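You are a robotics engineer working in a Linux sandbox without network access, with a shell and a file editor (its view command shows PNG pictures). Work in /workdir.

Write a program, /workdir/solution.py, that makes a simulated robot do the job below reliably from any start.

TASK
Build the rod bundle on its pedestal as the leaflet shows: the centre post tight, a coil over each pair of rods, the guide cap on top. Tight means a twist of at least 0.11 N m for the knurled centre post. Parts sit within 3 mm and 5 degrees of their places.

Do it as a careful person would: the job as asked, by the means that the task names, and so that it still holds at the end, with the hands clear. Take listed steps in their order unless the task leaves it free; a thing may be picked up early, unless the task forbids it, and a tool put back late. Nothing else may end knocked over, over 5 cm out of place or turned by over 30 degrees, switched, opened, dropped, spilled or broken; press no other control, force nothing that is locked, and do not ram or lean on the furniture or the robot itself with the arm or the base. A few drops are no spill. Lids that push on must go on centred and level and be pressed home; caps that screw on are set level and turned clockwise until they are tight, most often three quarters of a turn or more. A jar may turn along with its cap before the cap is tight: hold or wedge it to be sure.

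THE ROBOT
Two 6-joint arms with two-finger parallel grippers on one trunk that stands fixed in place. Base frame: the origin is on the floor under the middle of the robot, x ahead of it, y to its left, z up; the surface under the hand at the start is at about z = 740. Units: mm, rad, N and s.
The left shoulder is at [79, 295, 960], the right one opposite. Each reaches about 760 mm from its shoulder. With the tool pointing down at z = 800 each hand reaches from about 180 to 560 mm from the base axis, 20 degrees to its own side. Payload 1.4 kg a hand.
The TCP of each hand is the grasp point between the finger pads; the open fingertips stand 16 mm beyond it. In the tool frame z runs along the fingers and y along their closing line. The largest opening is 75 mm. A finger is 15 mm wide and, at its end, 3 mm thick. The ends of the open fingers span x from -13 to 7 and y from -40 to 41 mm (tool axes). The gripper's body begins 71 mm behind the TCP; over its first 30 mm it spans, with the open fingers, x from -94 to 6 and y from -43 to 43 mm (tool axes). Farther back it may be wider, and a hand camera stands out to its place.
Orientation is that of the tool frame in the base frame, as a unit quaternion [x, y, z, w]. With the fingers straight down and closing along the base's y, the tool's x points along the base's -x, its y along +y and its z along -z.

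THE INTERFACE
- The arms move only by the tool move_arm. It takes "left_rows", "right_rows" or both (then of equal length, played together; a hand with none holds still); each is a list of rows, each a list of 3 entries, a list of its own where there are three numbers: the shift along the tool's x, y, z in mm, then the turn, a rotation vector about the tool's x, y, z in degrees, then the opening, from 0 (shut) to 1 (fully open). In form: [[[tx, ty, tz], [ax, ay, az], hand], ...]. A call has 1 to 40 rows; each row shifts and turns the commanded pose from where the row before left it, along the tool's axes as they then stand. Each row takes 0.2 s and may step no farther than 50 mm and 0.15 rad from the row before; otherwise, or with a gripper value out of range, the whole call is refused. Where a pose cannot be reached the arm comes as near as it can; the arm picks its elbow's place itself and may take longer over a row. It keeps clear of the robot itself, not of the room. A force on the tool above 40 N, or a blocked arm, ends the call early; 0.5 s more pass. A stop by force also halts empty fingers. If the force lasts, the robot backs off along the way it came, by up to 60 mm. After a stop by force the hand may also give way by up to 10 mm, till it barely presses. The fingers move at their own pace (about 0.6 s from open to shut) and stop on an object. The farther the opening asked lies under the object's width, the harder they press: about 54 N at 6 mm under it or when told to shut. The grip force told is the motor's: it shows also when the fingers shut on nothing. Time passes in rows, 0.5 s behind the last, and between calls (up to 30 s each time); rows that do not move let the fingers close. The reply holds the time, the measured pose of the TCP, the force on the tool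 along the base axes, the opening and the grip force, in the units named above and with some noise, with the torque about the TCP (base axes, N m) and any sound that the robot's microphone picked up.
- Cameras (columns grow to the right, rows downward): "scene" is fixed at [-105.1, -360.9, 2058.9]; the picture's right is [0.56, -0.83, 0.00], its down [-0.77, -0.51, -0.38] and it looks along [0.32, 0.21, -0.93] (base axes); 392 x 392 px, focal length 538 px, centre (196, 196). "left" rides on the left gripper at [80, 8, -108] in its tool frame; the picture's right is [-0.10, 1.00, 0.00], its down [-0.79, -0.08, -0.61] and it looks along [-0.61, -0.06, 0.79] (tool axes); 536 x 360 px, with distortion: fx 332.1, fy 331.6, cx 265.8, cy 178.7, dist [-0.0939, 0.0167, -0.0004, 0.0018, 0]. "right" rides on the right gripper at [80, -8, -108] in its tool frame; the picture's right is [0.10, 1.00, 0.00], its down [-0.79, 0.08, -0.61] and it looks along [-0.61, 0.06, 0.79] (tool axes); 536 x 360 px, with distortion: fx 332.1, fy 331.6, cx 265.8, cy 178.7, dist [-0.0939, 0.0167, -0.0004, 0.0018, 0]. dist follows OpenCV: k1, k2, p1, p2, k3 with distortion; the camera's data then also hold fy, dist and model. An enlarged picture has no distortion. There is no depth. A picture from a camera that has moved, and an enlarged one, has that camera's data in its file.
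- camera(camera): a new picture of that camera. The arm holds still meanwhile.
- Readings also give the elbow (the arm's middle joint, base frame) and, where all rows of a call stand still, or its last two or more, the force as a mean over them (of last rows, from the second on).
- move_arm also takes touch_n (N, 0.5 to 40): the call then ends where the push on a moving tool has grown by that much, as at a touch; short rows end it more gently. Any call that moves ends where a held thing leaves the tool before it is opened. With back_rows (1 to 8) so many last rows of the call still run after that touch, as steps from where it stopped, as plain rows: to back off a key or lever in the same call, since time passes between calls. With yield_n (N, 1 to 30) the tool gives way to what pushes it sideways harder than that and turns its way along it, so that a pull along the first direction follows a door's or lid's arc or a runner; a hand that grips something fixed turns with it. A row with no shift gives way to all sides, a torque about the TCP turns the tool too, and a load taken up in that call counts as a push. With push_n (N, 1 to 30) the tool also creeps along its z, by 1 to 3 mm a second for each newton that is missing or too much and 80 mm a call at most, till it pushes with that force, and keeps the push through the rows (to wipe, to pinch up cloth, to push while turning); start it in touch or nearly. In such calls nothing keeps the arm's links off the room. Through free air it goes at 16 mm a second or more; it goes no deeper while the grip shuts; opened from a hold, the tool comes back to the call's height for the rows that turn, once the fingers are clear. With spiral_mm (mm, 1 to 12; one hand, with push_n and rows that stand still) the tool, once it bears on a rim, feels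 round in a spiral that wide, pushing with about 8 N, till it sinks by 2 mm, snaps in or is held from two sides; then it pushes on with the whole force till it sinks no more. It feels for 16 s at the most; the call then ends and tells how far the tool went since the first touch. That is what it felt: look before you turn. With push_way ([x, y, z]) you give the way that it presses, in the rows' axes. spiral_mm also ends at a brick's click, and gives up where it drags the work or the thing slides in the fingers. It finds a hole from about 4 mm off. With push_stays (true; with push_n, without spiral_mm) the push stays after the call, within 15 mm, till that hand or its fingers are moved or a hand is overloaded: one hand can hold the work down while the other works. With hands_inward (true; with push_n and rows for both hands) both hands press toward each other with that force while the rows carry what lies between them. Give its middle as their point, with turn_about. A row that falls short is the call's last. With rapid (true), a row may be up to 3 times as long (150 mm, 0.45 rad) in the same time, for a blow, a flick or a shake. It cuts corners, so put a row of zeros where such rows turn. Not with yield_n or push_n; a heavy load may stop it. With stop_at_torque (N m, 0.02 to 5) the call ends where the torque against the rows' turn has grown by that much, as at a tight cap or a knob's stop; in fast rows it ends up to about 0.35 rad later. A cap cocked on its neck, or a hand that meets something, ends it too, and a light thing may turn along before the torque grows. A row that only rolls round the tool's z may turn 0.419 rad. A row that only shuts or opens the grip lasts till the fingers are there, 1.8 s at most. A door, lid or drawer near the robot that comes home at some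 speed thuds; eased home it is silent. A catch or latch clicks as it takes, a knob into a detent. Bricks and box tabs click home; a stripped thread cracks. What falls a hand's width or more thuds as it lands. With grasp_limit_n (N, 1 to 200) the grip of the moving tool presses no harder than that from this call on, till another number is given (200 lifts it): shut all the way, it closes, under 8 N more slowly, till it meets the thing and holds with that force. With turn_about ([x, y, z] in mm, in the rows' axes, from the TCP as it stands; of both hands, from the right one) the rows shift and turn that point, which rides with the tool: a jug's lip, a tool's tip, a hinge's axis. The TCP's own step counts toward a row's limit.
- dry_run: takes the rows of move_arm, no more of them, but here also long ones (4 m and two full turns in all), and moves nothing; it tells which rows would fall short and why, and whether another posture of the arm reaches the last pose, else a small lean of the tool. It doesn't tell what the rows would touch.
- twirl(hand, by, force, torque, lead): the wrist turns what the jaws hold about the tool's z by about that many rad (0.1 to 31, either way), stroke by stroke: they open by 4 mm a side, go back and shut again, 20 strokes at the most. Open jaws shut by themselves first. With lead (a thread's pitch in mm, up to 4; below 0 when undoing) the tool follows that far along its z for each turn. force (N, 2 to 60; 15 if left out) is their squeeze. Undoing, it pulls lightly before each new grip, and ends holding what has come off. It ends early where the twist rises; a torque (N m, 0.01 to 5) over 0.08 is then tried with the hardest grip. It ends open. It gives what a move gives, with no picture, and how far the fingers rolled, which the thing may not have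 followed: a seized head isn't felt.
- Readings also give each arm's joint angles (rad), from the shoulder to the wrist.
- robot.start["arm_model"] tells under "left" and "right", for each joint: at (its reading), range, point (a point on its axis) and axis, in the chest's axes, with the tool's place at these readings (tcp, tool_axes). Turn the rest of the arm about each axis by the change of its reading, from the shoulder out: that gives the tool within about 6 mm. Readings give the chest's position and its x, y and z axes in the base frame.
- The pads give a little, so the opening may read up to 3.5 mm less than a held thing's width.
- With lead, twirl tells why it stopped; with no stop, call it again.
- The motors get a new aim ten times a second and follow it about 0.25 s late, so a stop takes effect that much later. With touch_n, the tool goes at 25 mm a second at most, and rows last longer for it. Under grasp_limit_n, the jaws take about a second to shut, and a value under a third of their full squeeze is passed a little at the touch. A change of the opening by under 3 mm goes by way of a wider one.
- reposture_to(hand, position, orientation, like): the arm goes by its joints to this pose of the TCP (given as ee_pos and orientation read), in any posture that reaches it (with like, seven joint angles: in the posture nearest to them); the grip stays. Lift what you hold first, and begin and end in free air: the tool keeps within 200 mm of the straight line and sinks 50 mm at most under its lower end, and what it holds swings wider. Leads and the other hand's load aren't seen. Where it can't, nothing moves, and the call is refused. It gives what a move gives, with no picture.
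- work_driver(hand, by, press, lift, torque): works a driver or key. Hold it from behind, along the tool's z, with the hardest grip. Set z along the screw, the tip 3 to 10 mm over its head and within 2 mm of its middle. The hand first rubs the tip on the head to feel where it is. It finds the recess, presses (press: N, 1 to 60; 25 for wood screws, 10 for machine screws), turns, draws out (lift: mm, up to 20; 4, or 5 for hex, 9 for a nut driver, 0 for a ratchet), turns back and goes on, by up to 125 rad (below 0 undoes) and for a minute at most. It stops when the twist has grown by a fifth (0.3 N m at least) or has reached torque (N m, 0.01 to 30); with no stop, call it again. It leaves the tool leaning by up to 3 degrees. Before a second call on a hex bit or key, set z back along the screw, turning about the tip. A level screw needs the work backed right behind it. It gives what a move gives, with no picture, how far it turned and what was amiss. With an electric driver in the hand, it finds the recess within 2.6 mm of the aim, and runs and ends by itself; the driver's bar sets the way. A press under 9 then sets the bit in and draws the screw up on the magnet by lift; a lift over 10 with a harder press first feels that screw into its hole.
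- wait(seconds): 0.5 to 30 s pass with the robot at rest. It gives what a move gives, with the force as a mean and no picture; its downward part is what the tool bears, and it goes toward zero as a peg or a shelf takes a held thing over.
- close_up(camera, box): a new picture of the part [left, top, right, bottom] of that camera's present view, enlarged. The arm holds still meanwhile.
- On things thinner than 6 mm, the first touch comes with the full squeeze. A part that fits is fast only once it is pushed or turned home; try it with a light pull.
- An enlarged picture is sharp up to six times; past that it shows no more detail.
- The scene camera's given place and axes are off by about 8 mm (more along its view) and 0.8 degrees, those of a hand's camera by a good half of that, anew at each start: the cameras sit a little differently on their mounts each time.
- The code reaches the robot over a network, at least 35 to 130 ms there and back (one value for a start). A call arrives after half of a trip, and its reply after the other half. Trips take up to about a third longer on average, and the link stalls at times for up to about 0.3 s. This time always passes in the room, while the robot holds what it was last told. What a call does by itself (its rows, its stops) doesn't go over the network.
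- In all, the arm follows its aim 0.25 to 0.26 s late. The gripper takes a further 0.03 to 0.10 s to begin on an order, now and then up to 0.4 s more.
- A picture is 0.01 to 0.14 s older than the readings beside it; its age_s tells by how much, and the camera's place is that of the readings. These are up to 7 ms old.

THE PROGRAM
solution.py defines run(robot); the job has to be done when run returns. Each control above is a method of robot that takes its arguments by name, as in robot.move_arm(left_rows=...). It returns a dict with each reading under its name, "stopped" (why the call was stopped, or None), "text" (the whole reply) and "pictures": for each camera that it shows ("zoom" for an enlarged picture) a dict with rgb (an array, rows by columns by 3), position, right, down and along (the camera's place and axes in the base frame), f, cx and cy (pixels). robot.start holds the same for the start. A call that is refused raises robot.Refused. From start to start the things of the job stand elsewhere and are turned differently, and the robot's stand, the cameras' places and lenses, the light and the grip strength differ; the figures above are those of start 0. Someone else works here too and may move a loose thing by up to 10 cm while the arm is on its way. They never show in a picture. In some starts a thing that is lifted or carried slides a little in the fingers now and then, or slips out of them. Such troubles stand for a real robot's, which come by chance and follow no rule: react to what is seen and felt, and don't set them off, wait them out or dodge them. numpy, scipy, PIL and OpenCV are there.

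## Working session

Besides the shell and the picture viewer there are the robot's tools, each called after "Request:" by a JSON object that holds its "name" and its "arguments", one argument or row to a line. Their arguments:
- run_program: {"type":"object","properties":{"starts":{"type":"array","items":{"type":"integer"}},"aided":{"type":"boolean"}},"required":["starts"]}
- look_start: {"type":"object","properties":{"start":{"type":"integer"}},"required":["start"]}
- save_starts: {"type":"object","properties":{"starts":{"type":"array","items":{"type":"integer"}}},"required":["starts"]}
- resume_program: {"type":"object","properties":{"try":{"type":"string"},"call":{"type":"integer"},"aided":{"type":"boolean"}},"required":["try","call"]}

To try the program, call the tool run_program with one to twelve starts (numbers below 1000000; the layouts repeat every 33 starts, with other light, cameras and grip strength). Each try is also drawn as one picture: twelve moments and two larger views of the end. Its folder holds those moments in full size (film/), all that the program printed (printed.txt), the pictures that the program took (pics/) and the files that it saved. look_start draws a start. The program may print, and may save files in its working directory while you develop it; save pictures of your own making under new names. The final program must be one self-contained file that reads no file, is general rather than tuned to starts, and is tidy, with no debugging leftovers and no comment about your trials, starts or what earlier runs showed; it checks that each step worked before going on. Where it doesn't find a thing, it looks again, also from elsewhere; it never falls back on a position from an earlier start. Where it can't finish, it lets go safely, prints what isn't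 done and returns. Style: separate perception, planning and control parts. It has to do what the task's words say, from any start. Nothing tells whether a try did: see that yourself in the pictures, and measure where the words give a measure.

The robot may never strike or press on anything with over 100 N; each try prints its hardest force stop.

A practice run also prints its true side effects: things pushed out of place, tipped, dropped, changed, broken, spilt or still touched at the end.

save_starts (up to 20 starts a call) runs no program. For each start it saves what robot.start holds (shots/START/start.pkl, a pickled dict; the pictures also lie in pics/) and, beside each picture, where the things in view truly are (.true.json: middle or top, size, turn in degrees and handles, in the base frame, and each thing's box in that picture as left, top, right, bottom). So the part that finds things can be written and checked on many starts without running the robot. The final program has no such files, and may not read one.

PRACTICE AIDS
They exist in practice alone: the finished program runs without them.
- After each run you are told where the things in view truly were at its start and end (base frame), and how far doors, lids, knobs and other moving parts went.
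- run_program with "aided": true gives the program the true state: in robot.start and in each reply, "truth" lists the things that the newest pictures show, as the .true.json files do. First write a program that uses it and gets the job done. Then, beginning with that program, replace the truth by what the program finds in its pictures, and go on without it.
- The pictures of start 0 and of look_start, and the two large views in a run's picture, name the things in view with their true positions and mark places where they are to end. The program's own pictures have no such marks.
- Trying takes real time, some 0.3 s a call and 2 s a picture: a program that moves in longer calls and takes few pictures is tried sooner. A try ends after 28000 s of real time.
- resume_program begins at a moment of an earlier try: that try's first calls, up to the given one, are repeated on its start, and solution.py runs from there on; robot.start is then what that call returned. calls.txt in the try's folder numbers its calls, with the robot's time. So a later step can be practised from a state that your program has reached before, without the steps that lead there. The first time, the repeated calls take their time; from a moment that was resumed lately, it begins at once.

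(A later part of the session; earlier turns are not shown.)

```bash
cd /workdir && cat src/a_geometry.py src/b_shapes.py
```

```text
"""Builds the rod bundle on its pedestal: collar, centre post, eight rods, four coils, guide cap.

The file has six parts: geometry, models of the things and of the robot, perception, planning,
control, and the job itself.  Lengths are in mm, angles in rad, poses are 4 x 4 matrices.
"""
from copy import copy
from dataclasses import dataclass, replace

import cv2
import numpy as np
from scipy.optimize import least_squares
from scipy.spatial.transform import Rotation

# =====================================================================================
# Geometry
# =====================================================================================
DEG = np.pi / 180
UP = np.array([0.0, 0.0, 1.0])
TABLE_Z = 740.0


def pose(R, p=(0, 0, 0)):
    R, p = np.asarray(R, float), np.asarray(p, float)
    T = np.zeros(np.broadcast_shapes(R.shape[:-2], p.shape[:-1]) + (4, 4))
    T[..., :3, :3], T[..., :3, 3], T[..., 3, 3] = R, p, 1
    return T


def shift(p):
    return pose(np.eye(3), p)


def rise(height):
    return shift(np.multiply.outer(height, UP))


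def turn(axis, angle):
    i, j = {"x": (1, 2), "y": (2, 0), "z": (0, 1)}[axis]
    T = np.zeros(np.shape(angle) + (4, 4)) + np.eye(4)
    T[..., i, i] = T[..., j, j] = np.cos(angle)
    T[..., j, i], T[..., i, j] = np.sin(angle), -np.sin(angle)
    return T


def inverse(T):
    R = np.swapaxes(T[..., :3, :3], -1, -2)
    return pose(R, -(R @ T[..., :3, 3:])[..., 0])


def apply(T, P):
    """Points P (..., 3) carried by one pose, or points (n, 3) carried by each of many poses."""
    moved = np.asarray(P, float) @ np.swapaxes(T[..., :3, :3], -1, -2)
    return moved + (T[:3, 3] if T.ndim == 2 else T[..., None, :3, 3])


def twist(x):
    """The pose for a shift x[:3] and a rotation vector x[3:]."""
    return pose(Rotation.from_rotvec(x[..., 3:]).as_matrix(), x[..., :3])


def untwist(T):
    return np.concatenate([T[..., :3, 3], Rotation.from_matrix(T[..., :3, :3]).as_rotvec()], -1)


def unit(v):
    v = np.asarray(v, float)
    return v / (np.linalg.norm(v, axis=-1, keepdims=True) + 1e-12)


def distance(a, b):
    return np.linalg.norm(np.subtract(a, b), axis=-1)


def angle_between(a, b):
    return np.arccos(np.clip((unit(a) * unit(b)).sum(-1), -1, 1))


def aligning(a, b):
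    """The smallest rotation that takes direction a to direction b."""
    return twist(np.r_[0, 0, 0, unit(np.cross(a, b)) * angle_between(a, b)])


def turned_about(T, rotation, point):
    return shift(point) @ rotation @ shift(-np.asarray(point)) @ T


def spread(T, mm, degrees, frame=None):
    """Covariance of a twist of T, from deviations along and about the axes of another frame.

    Without a frame, these are the world's axes at T's origin."""
    between = inverse(T) @ (shift(T[:3, 3]) if frame is None else frame)
    R = between[:3, :3]
    A = np.block([[R, np.cross(between[:3, 3], R.T).T], [np.zeros((3, 3)), R]])
    A = A * np.r_[np.ones(3) * mm, np.ones(3) * degrees * DEG]
    return A @ A.T


def grid(*axes):
    """All combinations of the given values, one flat array for each."""
    return [a.ravel() for a in np.meshgrid(*axes, indexing="ij")]


def hand_down(yaw, pitch):
    """Fingers down, then leaning by pitch toward the direction yaw; the camera is on the other side."""
    return turn("z", yaw) @ turn("y", np.pi - pitch)


# =====================================================================================
# Models of the things
# =====================================================================================
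# An edge sample is a row of nine numbers: the point, the outward normal of the plane through the
# edge and the eye, and the way the colour changes outward (zero where any change will do).
ANY, BRIGHTER, LESS_RED, LESS_BLUE = np.array([(0, 0, 0), (1 / 3, 1 / 3, 1 / 3), (-0.7, 0.7, 0), (0.6, 0.6, -0.75)])


def edge_samples(P, tangent, outward, eye, change):
    normal = unit(np.cross(tangent, P - eye))
    normal *= np.where((normal * outward).sum(-1) < 0, -1, 1)[:, None]
    return np.c_[P, normal, np.tile(change, (len(P), 1))]


def circle(radius, centre, count):
    a = (np.arange(count) + 0.5) * 2 * np.pi / count
    return np.c_[np.cos(a), np.sin(a), 0 * a] * radius + centre


def ring_edge(radius, centre, count, eye, change=ANY, outward=None):
    radial = circle(1, (0, 0, 0), count)
    return edge_samples(radial * radius + centre, np.cross(UP, radial),
                        radial if outward is None else outward, eye, change)


def line_edge(a, b, outward, count, eye, change=ANY):
    return edge_samples(np.linspace(a, b, count + 2)[1:-1], np.subtract(b, a), np.array(outward), eye, change)


def flank_edges(cone, eye, count, change=ANY, centre=(0, 0, 0)):
    """The two outlines of a cone (r0, z0, r1, z1) along z."""
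    r0, z0, r1, z1 = cone
    x, y, z = eye - centre
    cosine = (r0 + (r1 - r0) / (z1 - z0) * (z - z0)) / (np.hypot(x, y) + 1e-9)
    edges = [np.zeros((0, 9))]
    for side in (1, -1) if abs(cosine) < 0.95 else ():
        a = np.arctan2(y, x) + side * np.arccos(cosine)
        out = np.array([np.cos(a), np.sin(a), 0])
        edges.append(line_edge(out * r0 + UP * z0 + centre, out * r1 + UP * z1 + centre, out, count, eye, change))
    return np.vstack(edges)


def box_edges(centre, half, eye, count, change):
    """The outline of a box."""
    edges = []
    for along, (u, v) in enumerate(((1, 2), (0, 2), (0, 1))):
        for a, b in ((1, 1), (1, -1), (-1, 1), (-1, -1)):
            out = a * np.eye(3)[u] + b * np.eye(3)[v]
            middle, reach = centre + out * half, np.eye(3)[along] * half
            if ((eye - middle)[u] * a > 0) != ((eye - middle)[v] * b > 0):
                edges.append(line_edge(middle - reach, middle + reach, out, count, eye, change))
    return np.vstack(edges)


def joined_distance(*outside):
    """Signed distance to the common part of solids whose faces meet squarely."""
    return np.sqrt(sum(np.maximum(gap, 0) ** 2 for gap in outside)) + np.minimum(np.maximum.reduce(outside), 0)


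def box_distance(P, centre, half):
    return joined_distance(*np.moveaxis(abs(P - centre) - half, -1, 0))


def box_corners(centre, half):
    return np.stack(grid(*[(-1, 1)] * 3), -1) * half + centre


def resting(yaws, tilts=(0,), headings=(0,)):
    yaw, tilt, heading = grid(yaws, tilts, headings)
    return turn("z", heading * DEG) @ turn("y", tilt * DEG) @ turn("z", yaw * DEG)


def all_ways(yaws=(0,), steepest=180, step=15):
    """Postures with the axis in every direction, about evenly apart."""
    return np.vstack([resting(yaws, (tilt,), np.linspace(0, 360, 1 + int(360 / step * np.sin(tilt * DEG)), endpoint=False))
                      for tilt in range(0, steepest + 1, step)])


# The holes for the rods, pair by pair, and the middles of the pairs.
PAIR_RADIUS, PAIR_HALF = 28.37, 9.77
QUARTERS = turn("z", np.arange(4) * np.pi / 2)
HOLES = apply(QUARTERS, [(PAIR_RADIUS, -PAIR_HALF, 0), (PAIR_RADIUS, PAIR_HALF, 0)]).reshape(8, 3)


PAD = np.array([1.0, 0.0, 8.0])   # the middle of the finger pads in the tool's frame
TIP = np.array([1.6, 0.0, 14.0])  # the same for the ends of the fingers


@dataclass(frozen=True)
class Grip:
    """A way to hold a thing: the pads at a height on its axis, the hand at any of these angles to it."""

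    height: float
    width: float
    cost: float = 0.0
    spins: range = range(0, 360, 15)
    pitches: range = range(-30, 91, 10)
    depth: float = 8.0  # how far the fingertips reach past the axis
    lying: float = 0.0  # degrees by which all this is turned about the thing's x

    def frames(self):
        """Poses of the tool in the thing's frame."""
        spin, pitch = grid(self.spins, self.pitches)
        return (turn("x", self.lying * DEG) @ rise(self.height) @ hand_down(spin * DEG, pitch * DEG)
                @ shift((-PAD[0], 0, self.depth - 16)))


class Shape:
    """A kind of thing in its own frame.  By default it is a stack of cones along z."""

    name = colour = ""
    count = 1
    cones = rims = ()
    postures = resting((0,))      # how it is mostly found
    upsets = np.zeros((0, 4, 4))  # how else it may come to rest on the table
    any_postures = all_ways()
    spins = (0,)                  # turns about z that the outline doesn't tell apart
    blur = 0.05                   # how far its edges may lie from the model's
    weight = 0.0                  # in N
    peck = (4.0, 3.0)             # how deep and how hard it is tried against its seat, in mm and N
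    grips = ()
    alike = resting((0,))         # turns that leave it the same
    foot = np.zeros(3)            # the middle of its underside
    wobble = 6.0                  # by how many degrees it may be off a posture
    play = (0.3, 0.3)             # how far it may be off its seat, in mm and degrees along each axis
    limits = None                 # for a loose fit, the shift and the turn past which it is pushed into place

    def __init__(self):
        self.all_postures = np.vstack([self.postures, self.upsets])
        self.pieces = self.convex_pieces()
        self.corners = np.vstack(self.pieces)
        self.middle = (self.corners.min(0) + self.corners.max(0)) / 2
        self.size = 2 * distance(self.corners, self.middle).max()

    def convex_pieces(self):
        return [np.vstack([circle(r0, UP * z0, 24), circle(r1, UP * z1, 24)]) for r0, z0, r1, z1 in self.cones]

    def standing(self, posture, floor):
        """The pose in this posture that has its middle over the origin and its lowest point at floor."""
        T = posture @ shift(-self.middle)
        return rise(floor - apply(T, self.corners)[:, 2].min()) @ T

    def spheres(self, T):
        """Small spheres over the surface, for the thing at pose T."""
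        points = np.vstack([circle(np.interp(z, (z0, z1), (r0, r1)), UP * z, int(4 + r0 / 1.5))
                            for r0, z0, r1, z1 in self.cones for z in np.linspace(z0, z1, int(2 + (z1 - z0) / 9))])
        return np.c_[apply(T, points), np.full(len(points), 0.5)]

    def distance(self, P):
        r, z = np.sqrt(P[..., 0] ** 2 + P[..., 1] ** 2), P[..., 2]
        return np.min([joined_distance(r - (r0 if r0 == r1 else np.interp(z, (z0, z1), (r0, r1))), np.maximum(z0 - z, z - z1))
                       for r0, z0, r1, z1 in self.cones], axis=0)

    def edges(self, eye):
        edges = [ring_edge(r, UP * z, int(16 + 1.5 * r), eye) for r, z in self.rims]
        edges += [flank_edges(cone, eye, int((cone[3] - cone[1]) / 3)) for cone in self.cones]
        return np.vstack(edges)


class Pedestal(Shape):
    """Origin in the middle of the plate's top."""

    name, colour = "pedestal", "cream"
    RADIUS, PLATE, HEIGHT = 81.4, 8.0, 32.0
    SOCKET, SOCKET_HEIGHT, BORE, SCREW, SCREW_AT = 24.05, 10.0, 15.45, 3.9, 55.9
    cones = ((RADIUS, -PLATE, RADIUS, 0),)
    spins = range(-45, 45, 15)

    def convex_pieces(self):
        return super().convex_pieces() + [circle(60, -UP * self.HEIGHT, 12)]

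    def socket(self):
        return UP * self.SOCKET_HEIGHT / 2, np.array([self.SOCKET, self.SOCKET, self.SOCKET_HEIGHT / 2])

    def distance(self, P):
        plate = joined_distance(np.hypot(P[..., 0], P[..., 1]) - self.RADIUS, P[..., 2])
        hollow = self.BORE - abs(P[..., :2]).max(-1)
        return np.minimum(plate, np.maximum(box_distance(P, *self.socket()), hollow))

    def edges(self, eye):
        top = ring_edge(self.RADIUS, (0, 0, 0), 100, eye)
        under = ring_edge(self.RADIUS, -UP * self.PLATE, 100, eye)
        facing = (top[:, :3] * (eye - top[:, :3])).sum(1) > 0
        edges = [top[~facing], under[facing], box_edges(*self.socket(), eye, 10, BRIGHTER)]
        for Q in QUARTERS:
            edges.append(ring_edge(self.SCREW, Q[:3, 0] * self.SCREW_AT, 12, eye, BRIGHTER))
            edges.append(line_edge(*apply(Q, [(self.BORE, -self.BORE, 0), (self.BORE, self.BORE, 0)]),
                                   -Q[:3, 0], 6, eye, BRIGHTER))
        return np.vstack(edges)


class Rack(Shape):
    """The block that the rods stand in; origin in the middle of its top."""

    name, colour = "rack", "cream"
    HALF = np.array([42.0, 78.0, 9.0])
    HOLE, DEPTH = 4.7, 16.0
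    PLACES = np.stack(grid((-22.0,  22.0), (-57.0, -19.0, 19.0, 57.0), (0.0,)), -1)
    postures = resting(range(-90, 90, 10))
    wobble = (0.5, 0.5, 6)

    def convex_pieces(self):
        return [box_corners(-UP * self.HALF, self.HALF)]

    def distance(self, P):
        return box_distance(P, -UP * self.HALF, self.HALF)

    def edges(self, eye):
        return box_edges(-UP * self.HALF, self.HALF, eye, 16, ANY)


class Leaflet(Shape):
    """The leaning sheet with the room under it; origin in the middle of its lower edge."""

    name, colour = "leaflet", "white"
    WIDTH, LENGTH, FOOT, SLOPE = 420.0, 308.0, 175.0, unit((0.5, 0, 0.866))

    def sheet(self, across, up):
        return np.outer(across, (0, 1, 0)) + np.outer(up, self.SLOPE)

    def convex_pieces(self):
        sheet = self.sheet(*grid((-self.WIDTH / 2, self.WIDTH / 2), (0, self.LENGTH)))
        return [sheet, box_corners((self.FOOT / 2, 0, 2), np.array([self.FOOT / 2, self.WIDTH / 2, 2]))]

    def distance(self, P):
        return joined_distance(P @ np.cross(self.SLOPE, (0, 1, 0)), abs(P[..., 1]) - self.WIDTH / 2,
                               P[..., 2] - self.LENGTH * self.SLOPE[2], P[..., 0] - 200)


class Collar(Shape):
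    """Origin in the middle of the disc's top.  The square foot counts as round."""

    name, colour = "collar", "white"
    DISC, FOOT, HUB, STUD, HOLE, DEPTH = 24.0, 9.0, 20.0, 32.0, 5.0, 20.0
    cones = ((14, -DISC - FOOT, 14, -DISC), (44, -DISC, 44, 0), (12, 0, 12, HUB), (4, HUB, 4, STUD))
    rims = ((44, 0), (44, -DISC), (12, HUB), (3, STUD))
    postures = np.vstack([resting((0,)), resting((0,), (15,), range(0, 360, 60))])
    upsets = resting((0,), (90, 144), range(0, 360, 20))
    spins = range(-45, 45, 9)
    weight, play = 4.5, ((0.4, 0.4, 0.3), (0.2, 0.2, 2))
    grips, alike, foot = (Grip(13, 24),), QUARTERS, -UP * (DISC + FOOT)

    def edges(self, eye):
        return np.vstack([super().edges(eye)] + [ring_edge(self.HOLE, c, 12, eye, BRIGHTER) for c in HOLES])


class Cap(Shape):
    """Origin in the middle of the disc's top."""

    name, colour = "cap", "black"
    DISC, HOLE = 8.0, 5.0
    cones = ((39, -DISC, 39, 0), (7, 0, 7, 9.5), (12, 9.5, 12, 24.5), (12, 24.5, 10.5, 26))
    rims = ((39, 0), (39, -DISC), (12, 9.5), (10.5, 26))
    postures = np.vstack([resting((0,)), resting((0,), (10,), range(0, 360, 90))])
    upsets = resting((0,), (137, 180), range(0, 360, 20))
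    spins = range(-45, 45, 9)
    weight, play, limits = 1.0, ((1.8, 1.8, 0.5), (1, 1, 2)), (1.9, 4.5 * DEG)
    grips, alike, foot = (Grip(16, 24),), QUARTERS, -UP * DISC

    def edges(self, eye):
        return np.vstack([super().edges(eye)] + [ring_edge(self.HOLE, c, 12, eye) for c in HOLES])


class Post(Shape):
    """Origin in the middle of the underside."""

    name, colour = "post", "brass"
    LENGTH, THREAD, LEAD = 64.0, 5.0, 1.25
    LOOSE = 38.0  # an opening at which the fingers swing freely round it
    cones = ((11, 0, 11, 26), (11, 26, 5, 30), (5, 30, 5, 61), (8, 61, 8, LENGTH))
    rims = ((11, 0), (11, 26), (8, 61), (8, LENGTH - 0.7))
    postures = np.vstack([resting((0,)), resting((0,), (60, 94), range(0, 360, 15))])
    weight, play = 1.0, ((0.4, 0.4, 1.5), 0.5)
    grips, alike = (Grip(17, 22), Grip(14, 22, 1, depth=5), Grip(45, 10, 3)), resting(range(0, 360, 15))


class Rod(Shape):
    """Origin in the middle of the lower end; the blue nose is at the top."""

    name, colour, count = "rod", "blue", 8
    RADIUS, LENGTH, NOSE, TAPER, TIP = 3.7, 120.0, 100.0, 113.0, 1.5
    BLUE = 109.0  # the middle of the nose
    cones = ((RADIUS, 0, RADIUS, TAPER), (RADIUS, TAPER, TIP, LENGTH))
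    blur = 0.15
    weight, play = 0.5, (0.4, (1.2, 1.2, 0.1))
    grips = tuple(Grip(height, 7.4, cost, pitches=range(-20, 91, 10)) for height, cost in ((100, 0), (82, 0.3), (64, 0.6)))
    # A rod on the table is taken with the very corners of the fingertips.
    grips += tuple(Grip(height, 7.4, 2, (0 if pitch > 0 else 180,), (pitch,),
                        (1.3 - (4.7 if pitch > 0 else 6.0) * np.cos(pitch * DEG)) / abs(np.sin(pitch * DEG)))
                   for height in (15, 40, 64, 82, 100) for pitch in (-90, -80, -70, -60, -50, 64, 72, 80, 90))
    alike = resting(range(0, 360, 15))

    def edges(self, eye):
        count = 4 + int(60 * min(angle_between(-eye, UP * self.NOSE - eye), 0.5))
        return np.vstack([flank_edges((self.RADIUS, 0, self.RADIUS, self.NOSE), eye, count),
                          flank_edges((self.RADIUS, self.NOSE, self.RADIUS, self.TAPER), eye, 5, LESS_BLUE),
                          flank_edges((self.RADIUS, self.TAPER, self.TIP, self.LENGTH), eye, 4, LESS_BLUE),
                          ring_edge(self.TIP, UP * self.LENGTH, 12, eye, LESS_BLUE, UP),
                          ring_edge(self.RADIUS, UP * self.NOSE, 20, eye, LESS_BLUE, -UP),
                          ring_edge(self.RADIUS, (0, 0, 0), 24, eye)])


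class Coil(Shape):
    """A flat tube along z, wide along y; origin in its middle."""

    name, colour, count = "coil", "copper", 4
    OUTER, INNER, HALF, ROUNDING, TAPE = 9.75, 6.0, 17.0, 1.8, 2.0
    postures = np.vstack([resting(range(0, 180, 12)), resting((0,), (90,), range(0, 180, 12))])
    upsets = resting((45, 90, 135), (90,), range(0, 180, 15))
    any_postures = all_ways(range(0, 180, 20), 90)
    blur, peck = 0.2, (7.0, 1.0)
    grips = tuple(Grip(height, width, cost, spins, range(-180, 180, 10), depth)
                  for width, spins in ((39, range(0, 360, 180)), (19.5, range(90, 360, 180)))
                  for height, depth, cost in ((7, 8, 0), (0, 5, 1), (-7, 8, 1)))
    grips += tuple(Grip(height, 2 * 17, 2, (0, 180), range(-180, 180, 15), 5, 90) for height in (-8, 0, 8))
    weight, play, limits = 0.5, ((1.5, 1.5, 0.5), (0.7, 0.7, 5)), (2.7, 3.3 * DEG)
    alike, foot = resting((0, 180), (0, 180)), -UP * HALF

    def outline(self, radius, z):
        ring = circle(radius, UP * z, 24)
        return ring + np.outer(np.sign(ring[:, 1]), (0, PAIR_HALF, 0))

    def convex_pieces(self):
        return [np.vstack([self.outline(self.OUTER, z) for z in (-self.HALF, self.HALF)])]

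    def spheres(self, T):
        points = np.vstack([self.outline(self.OUTER, z)[::2] for z in np.linspace(-self.HALF, self.HALF, 4)])
        return np.c_[apply(T, points), np.full(len(points), 0.5)]

    def distance(self, P):
        r = np.hypot(P[..., 0], np.maximum(abs(P[..., 1]) - PAIR_HALF, 0))
        solid = joined_distance(r - self.OUTER + self.ROUNDING, abs(P[..., 2]) - self.HALF + self.ROUNDING)
        return np.maximum(solid - self.ROUNDING, self.INNER - r)

    def rounded_rim(self, side, eye):
        """The outline of the rim at one end, where it is one."""
        radius, z, edges = self.OUTER - self.ROUNDING, side * (self.HALF - self.ROUNDING), []
        for way in (1, -1):
            end = ring_edge(radius, (0, way * PAIR_HALF, z), 28, eye, LESS_RED)
            flat = line_edge((way * radius, -PAIR_HALF, z), (way * radius, PAIR_HALF, z), (way, 0, 0), 8, eye, LESS_RED)
            edges += [end[way * end[:, 1] > PAIR_HALF], flat[abs(flat[:, 1]) > self.TAPE]]
        edges = np.vstack(edges)
        edges[:, :3] += self.ROUNDING * edges[:, 3:6]
        return edges[side * edges[:, 5] > 0]

    def edges(self, eye):
        edges, x = [], np.sign(eye[0]) * self.OUTER
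        straight = self.HALF - self.ROUNDING
        for side in (1, -1):
            flanks = flank_edges((self.OUTER, -straight, self.OUTER, straight), eye, 10, LESS_RED, (0, side * PAIR_HALF, 0))
            edges += [self.rounded_rim(side, eye), flanks[side * flanks[:, 1] > PAIR_HALF]]
            if abs(unit(eye - (x, 0, 0))[0]) > 0.3:
                edges.append(line_edge((x, side * self.TAPE, -straight), (x, side * self.TAPE, straight),
                                       (0, -side, 0), 8, eye, LESS_RED))
        return np.vstack(edges)


class Fingertips(Shape):
    """The outlines of the two finger ends as the hand's own camera sees them, in the tool's frame."""

    def __init__(self, opening):
        self.opening = opening
        super().__init__()

    def convex_pieces(self):
        return [box_corners(UP * 8, (6, self.opening / 2, 8))]

    def distance(self, P):
        return np.ones(P.shape[:-1])

    def edges(self, eye):
        (z0, back0, front0, thick0), (z1, back1, front1, thick1) = Gripper.CUTS[:2]
        edges = []
        for side in (1, -1):
            pad = side * self.opening / 2
            tip = (front0, pad + side * thick0, z0)
            x0, x1 = (back0, back1) if side * (pad - eye[1]) > 0 else (front0, front1)
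            edges += [line_edge((front0, pad, z0), tip, UP, 4, eye, BRIGHTER),
                      line_edge(tip, (front1, pad + side * thick1, z1), (0, side, 0), 10, eye, BRIGHTER),
                      line_edge((x0, pad, z0), (x1, pad, z1), (0, -side, 0), 10, eye, BRIGHTER)]
        return np.vstack(edges)


PEDESTAL, RACK, LEAFLET = Pedestal(), Rack(), Leaflet()
COLLAR, POST, ROD, COIL, CAP = Collar(), Post(), Rod(), Coil(), Cap()


@dataclass(eq=False)
class Thing:
    """One thing with its pose, the covariance of a twist of that pose, and how well it matched a picture."""

    shape: Shape
    pose: np.ndarray
    cov: np.ndarray = None
    score: float = 0.0       # the share of its edges that were found
    found: int = 0           # their number
    fitted: bool = False     # it is in its place for good
    inspected: bool = False  # it has been seen from close by

    @property
    def middle(self):
        return apply(self.pose, self.shape.middle)

    @property
    def tilt(self):
        return angle_between(self.pose[:3, 2], UP)

    @property
    def top(self):
        return apply(self.pose, UP * self.shape.corners[:, 2].max())

    def pieces(self):
        return [apply(self.pose, piece) for piece in self.shape.pieces]

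    def distance(self, P):
        return self.shape.distance(apply(inverse(self.pose), P))
```

```bash
cd /workdir && cat src/c_robot.py
```

```text
# =====================================================================================
# Model of the robot
# =====================================================================================
class Kinematics:
    """One arm: the ideal linkage that the readings follow, and the true one as calibrated."""

    SHOULDER, UPPER_ARM, FOREARM, WRIST, TCP = 20.0, 264.0, (-60.0, 0.0, 245.0), 74.0, (44.0, 0.0, 166.3)
    LOW = np.array([-2.58, -1.53, 0.36, -1.53, 0.04, -2.05])
    HIGH = np.array([3.01, 2.05, 3.05, 1.53, 3.10, 2.05])
    MASSES = ((1, 1.2, (0, 0, 132)), (2, 0.9, (-50, 0, 120)), (3, 0.45, (0, 0, 50)),
              (4, 0.35, (0, 0, 20)), (5, 0.7, (10, 0, 70)))
    # Expected size of the errors: joint offsets, sag per N m, place of the base, place of the tool.
    ERROR_SIZE = np.r_[[2.5 * DEG] * 6, np.array([0.01, 0.15, 0.2, 0.6, 0.6, 0.6]) * DEG,
                       12, 4, 5, np.array([0.4, 1.2, 0.1]) * DEG, [1.5] * 3, [0.5 * DEG] * 3]

    def __init__(self, side):
        self.sign = 1.0 if side == "right" else -1.0
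        self.base = np.array([60.0, -300.0 * self.sign, 960.0])
        self.errors = np.zeros(24)

    def links(self, q):
        """Frames of the six links and of the tool."""
        q = np.moveaxis(q, -1, 0)
        frames = [shift(self.base) @ turn("z", self.sign * q[0])]
        for offset, joint in (((self.SHOULDER, 0, 0), turn("y", q[1])),
                              ((0, 0, self.UPPER_ARM), turn("y", q[2])),
                              (self.FOREARM, turn("y", q[3])),
                              ((0, 0, self.WRIST), turn("x", self.sign * (q[4] - np.pi / 2))),
                              ((0, 0, 0), turn("z", self.sign * q[5])),
                              (self.TCP, np.eye(4))):
            frames.append(frames[-1] @ shift(offset) @ joint)
        return frames

    def ideal_tool(self, q):
        return self.links(q)[-1]

    def ideal_joints(self, T):
        """Joint angles for a pose of the ideal linkage; out of reach, the elbow comes out straight."""
        wrist = T[..., :3, 3] - T[..., :3, :3] @ self.TCP - self.base
        swing = np.arctan2(wrist[..., 1], wrist[..., 0])
        R = turn("z", -swing) @ T
        pitch = (np.arctan2(R[..., 0, 2], R[..., 2, 2]) + 1) % (2 * np.pi) - 1
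        lean = -np.arcsin(np.clip(R[..., 1, 2], -1, 1))
        roll = np.arctan2(R[..., 1, 0], R[..., 1, 1])
        x = np.hypot(wrist[..., 0], wrist[..., 1]) - self.SHOULDER - self.WRIST * np.sin(pitch)
        z = wrist[..., 2] - self.WRIST * np.cos(pitch)
        a, b = self.UPPER_ARM, np.linalg.norm(self.FOREARM)
        bend = np.arccos(np.clip((x * x + z * z - a * a - b * b) / (2 * a * b), -1, 1))
        shoulder = np.arctan2(x, z) - np.arctan2(b * np.sin(bend), a + b * np.cos(bend))
        elbow = bend + np.arctan2(-self.FOREARM[0], self.FOREARM[2])
        return np.stack([self.sign * swing, shoulder, elbow, pitch - shoulder - elbow,
                         np.pi / 2 + self.sign * lean, self.sign * roll], -1)

    def gravity_torque(self, q):
        frames, torque = self.links(q), np.zeros(np.shape(q))
        for link, mass, centre in self.MASSES:
            place = frames[link][..., :3, :] @ np.r_[centre, 1]
            for joint, axis, sign in ((1, 1, 1), (2, 1, 1), (3, 1, 1), (4, 0, self.sign), (5, 2, self.sign)):
                if joint <= link:
                    moment = np.cross(place - frames[joint][..., :3, 3], -9.81e-3 * mass * UP)
                    torque[..., joint] += sign * (moment * frames[joint][..., :3, axis]).sum(-1)
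        return torque

    def _ends(self):
        return turned_about(np.eye(4), twist(self.errors[12:18]), self.base), twist(self.errors[18:])

    def tool(self, q, torque=None):
        """Where the tool truly is at these readings."""
        torque = self.gravity_torque(q) if torque is None else torque
        base, tool = self._ends()
        return base @ self.ideal_tool(q + self.errors[:6] + self.errors[6:12] * torque) @ tool

    def joints(self, T):
        """The readings at which the tool truly is at T."""
        base, tool = self._ends()
        q = self.ideal_joints(inverse(base) @ T @ inverse(tool)) - self.errors[:6]
        return q - self.errors[6:12] * self.gravity_torque(q)

    def margin(self, q):
        """How far the joints are from their limits and the elbow from being straight."""
        stretched = q[..., 2] + self.errors[2] - self.LOW[2]
        return np.minimum(np.minimum(q - self.LOW, self.HIGH - q).min(-1), stretched)


class Gripper:
    """The hand in the tool's frame: convex pieces for what it hides, spheres for what it may touch."""

    FULL = 75.0
    # Cuts through a finger: z, least x, greatest x, thickness.
    CUTS = np.array([(16, -3.7, 7, 2.85), (0, -17.8, 7.5, 5.35), (-12, -34, 7.5, 7.4), (-22, -51, 7.5, 11.5),
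                     (-35, -94, 7.5, 16.5), (-58, -94, 7.5, 22)])

    def __init__(self, camera_place):
        finger = []
        for z in np.r_[16:-23:-3.8, -29:-59:-7]:
            low, high, thick = (np.interp(-z, -self.CUTS[:, 0], self.CUTS[:, k]) for k in (1, 2, 3))
            radius = min(thick / 2, 5.5)
            along = np.linspace(low + radius, high - radius, int((high - low) / max(3.5, 1.5 * radius)) + 1)
            finger += [(x, y, z, radius) for x in along for y in {radius, thick - radius}]
        self.finger = np.array(finger)
        body = [(x, y, z, 14) for x in np.linspace(-82, -5, 6) for y in np.linspace(-36, 36, 6) for z in (-72, -88)]
        body += [(-44, 0, z, 33) for z in (-105, -130, -155)]
        body += [(*(camera_place + (4, 0, -6)), 23)]
        body += [(*p, 12) for p in np.linspace(camera_place + (0, 0, -12), (-10, 0, -110), 7)]
        self.body = np.array(body)

    def spheres(self, opening):
        finger = self.finger + (0, opening / 2, 0, 0)
        return np.vstack([finger, finger * (1, -1, 1, 1), self.body])

    def pieces(self, opening):
        pieces = [np.array([(x, y, z) for x in (-95, 8) for y in (-50, 50) for z in (-56, -95)])]
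        for side in (1, -1):
            for cuts in zip(self.CUTS, self.CUTS[1:]):
                pieces.append(np.array([(x, side * (opening / 2 + y), z) for z, low, high, thick in cuts
                                        for x in (low, high) for y in (0, thick)]))
        return pieces


def arm_spheres(kinematics, q):
    """Spheres around the forearm and the wrist, for each row of joint angles."""
    frames = kinematics.links(q)
    along = [(2, (-60, 0, z), 40) for z in (0, 60, 120, 180, 245)] + [(3, (0, 0, 35), 42), (4, (0, 0, 0), 42)]
    centres = np.stack([frames[link][..., :3, :] @ np.r_[p, 1] for link, p, _ in along], -2)
    radii = np.broadcast_to([[r] for *_, r in along], centres.shape[:-1] + (1,))
    return np.concatenate([centres, radii], -1)
```

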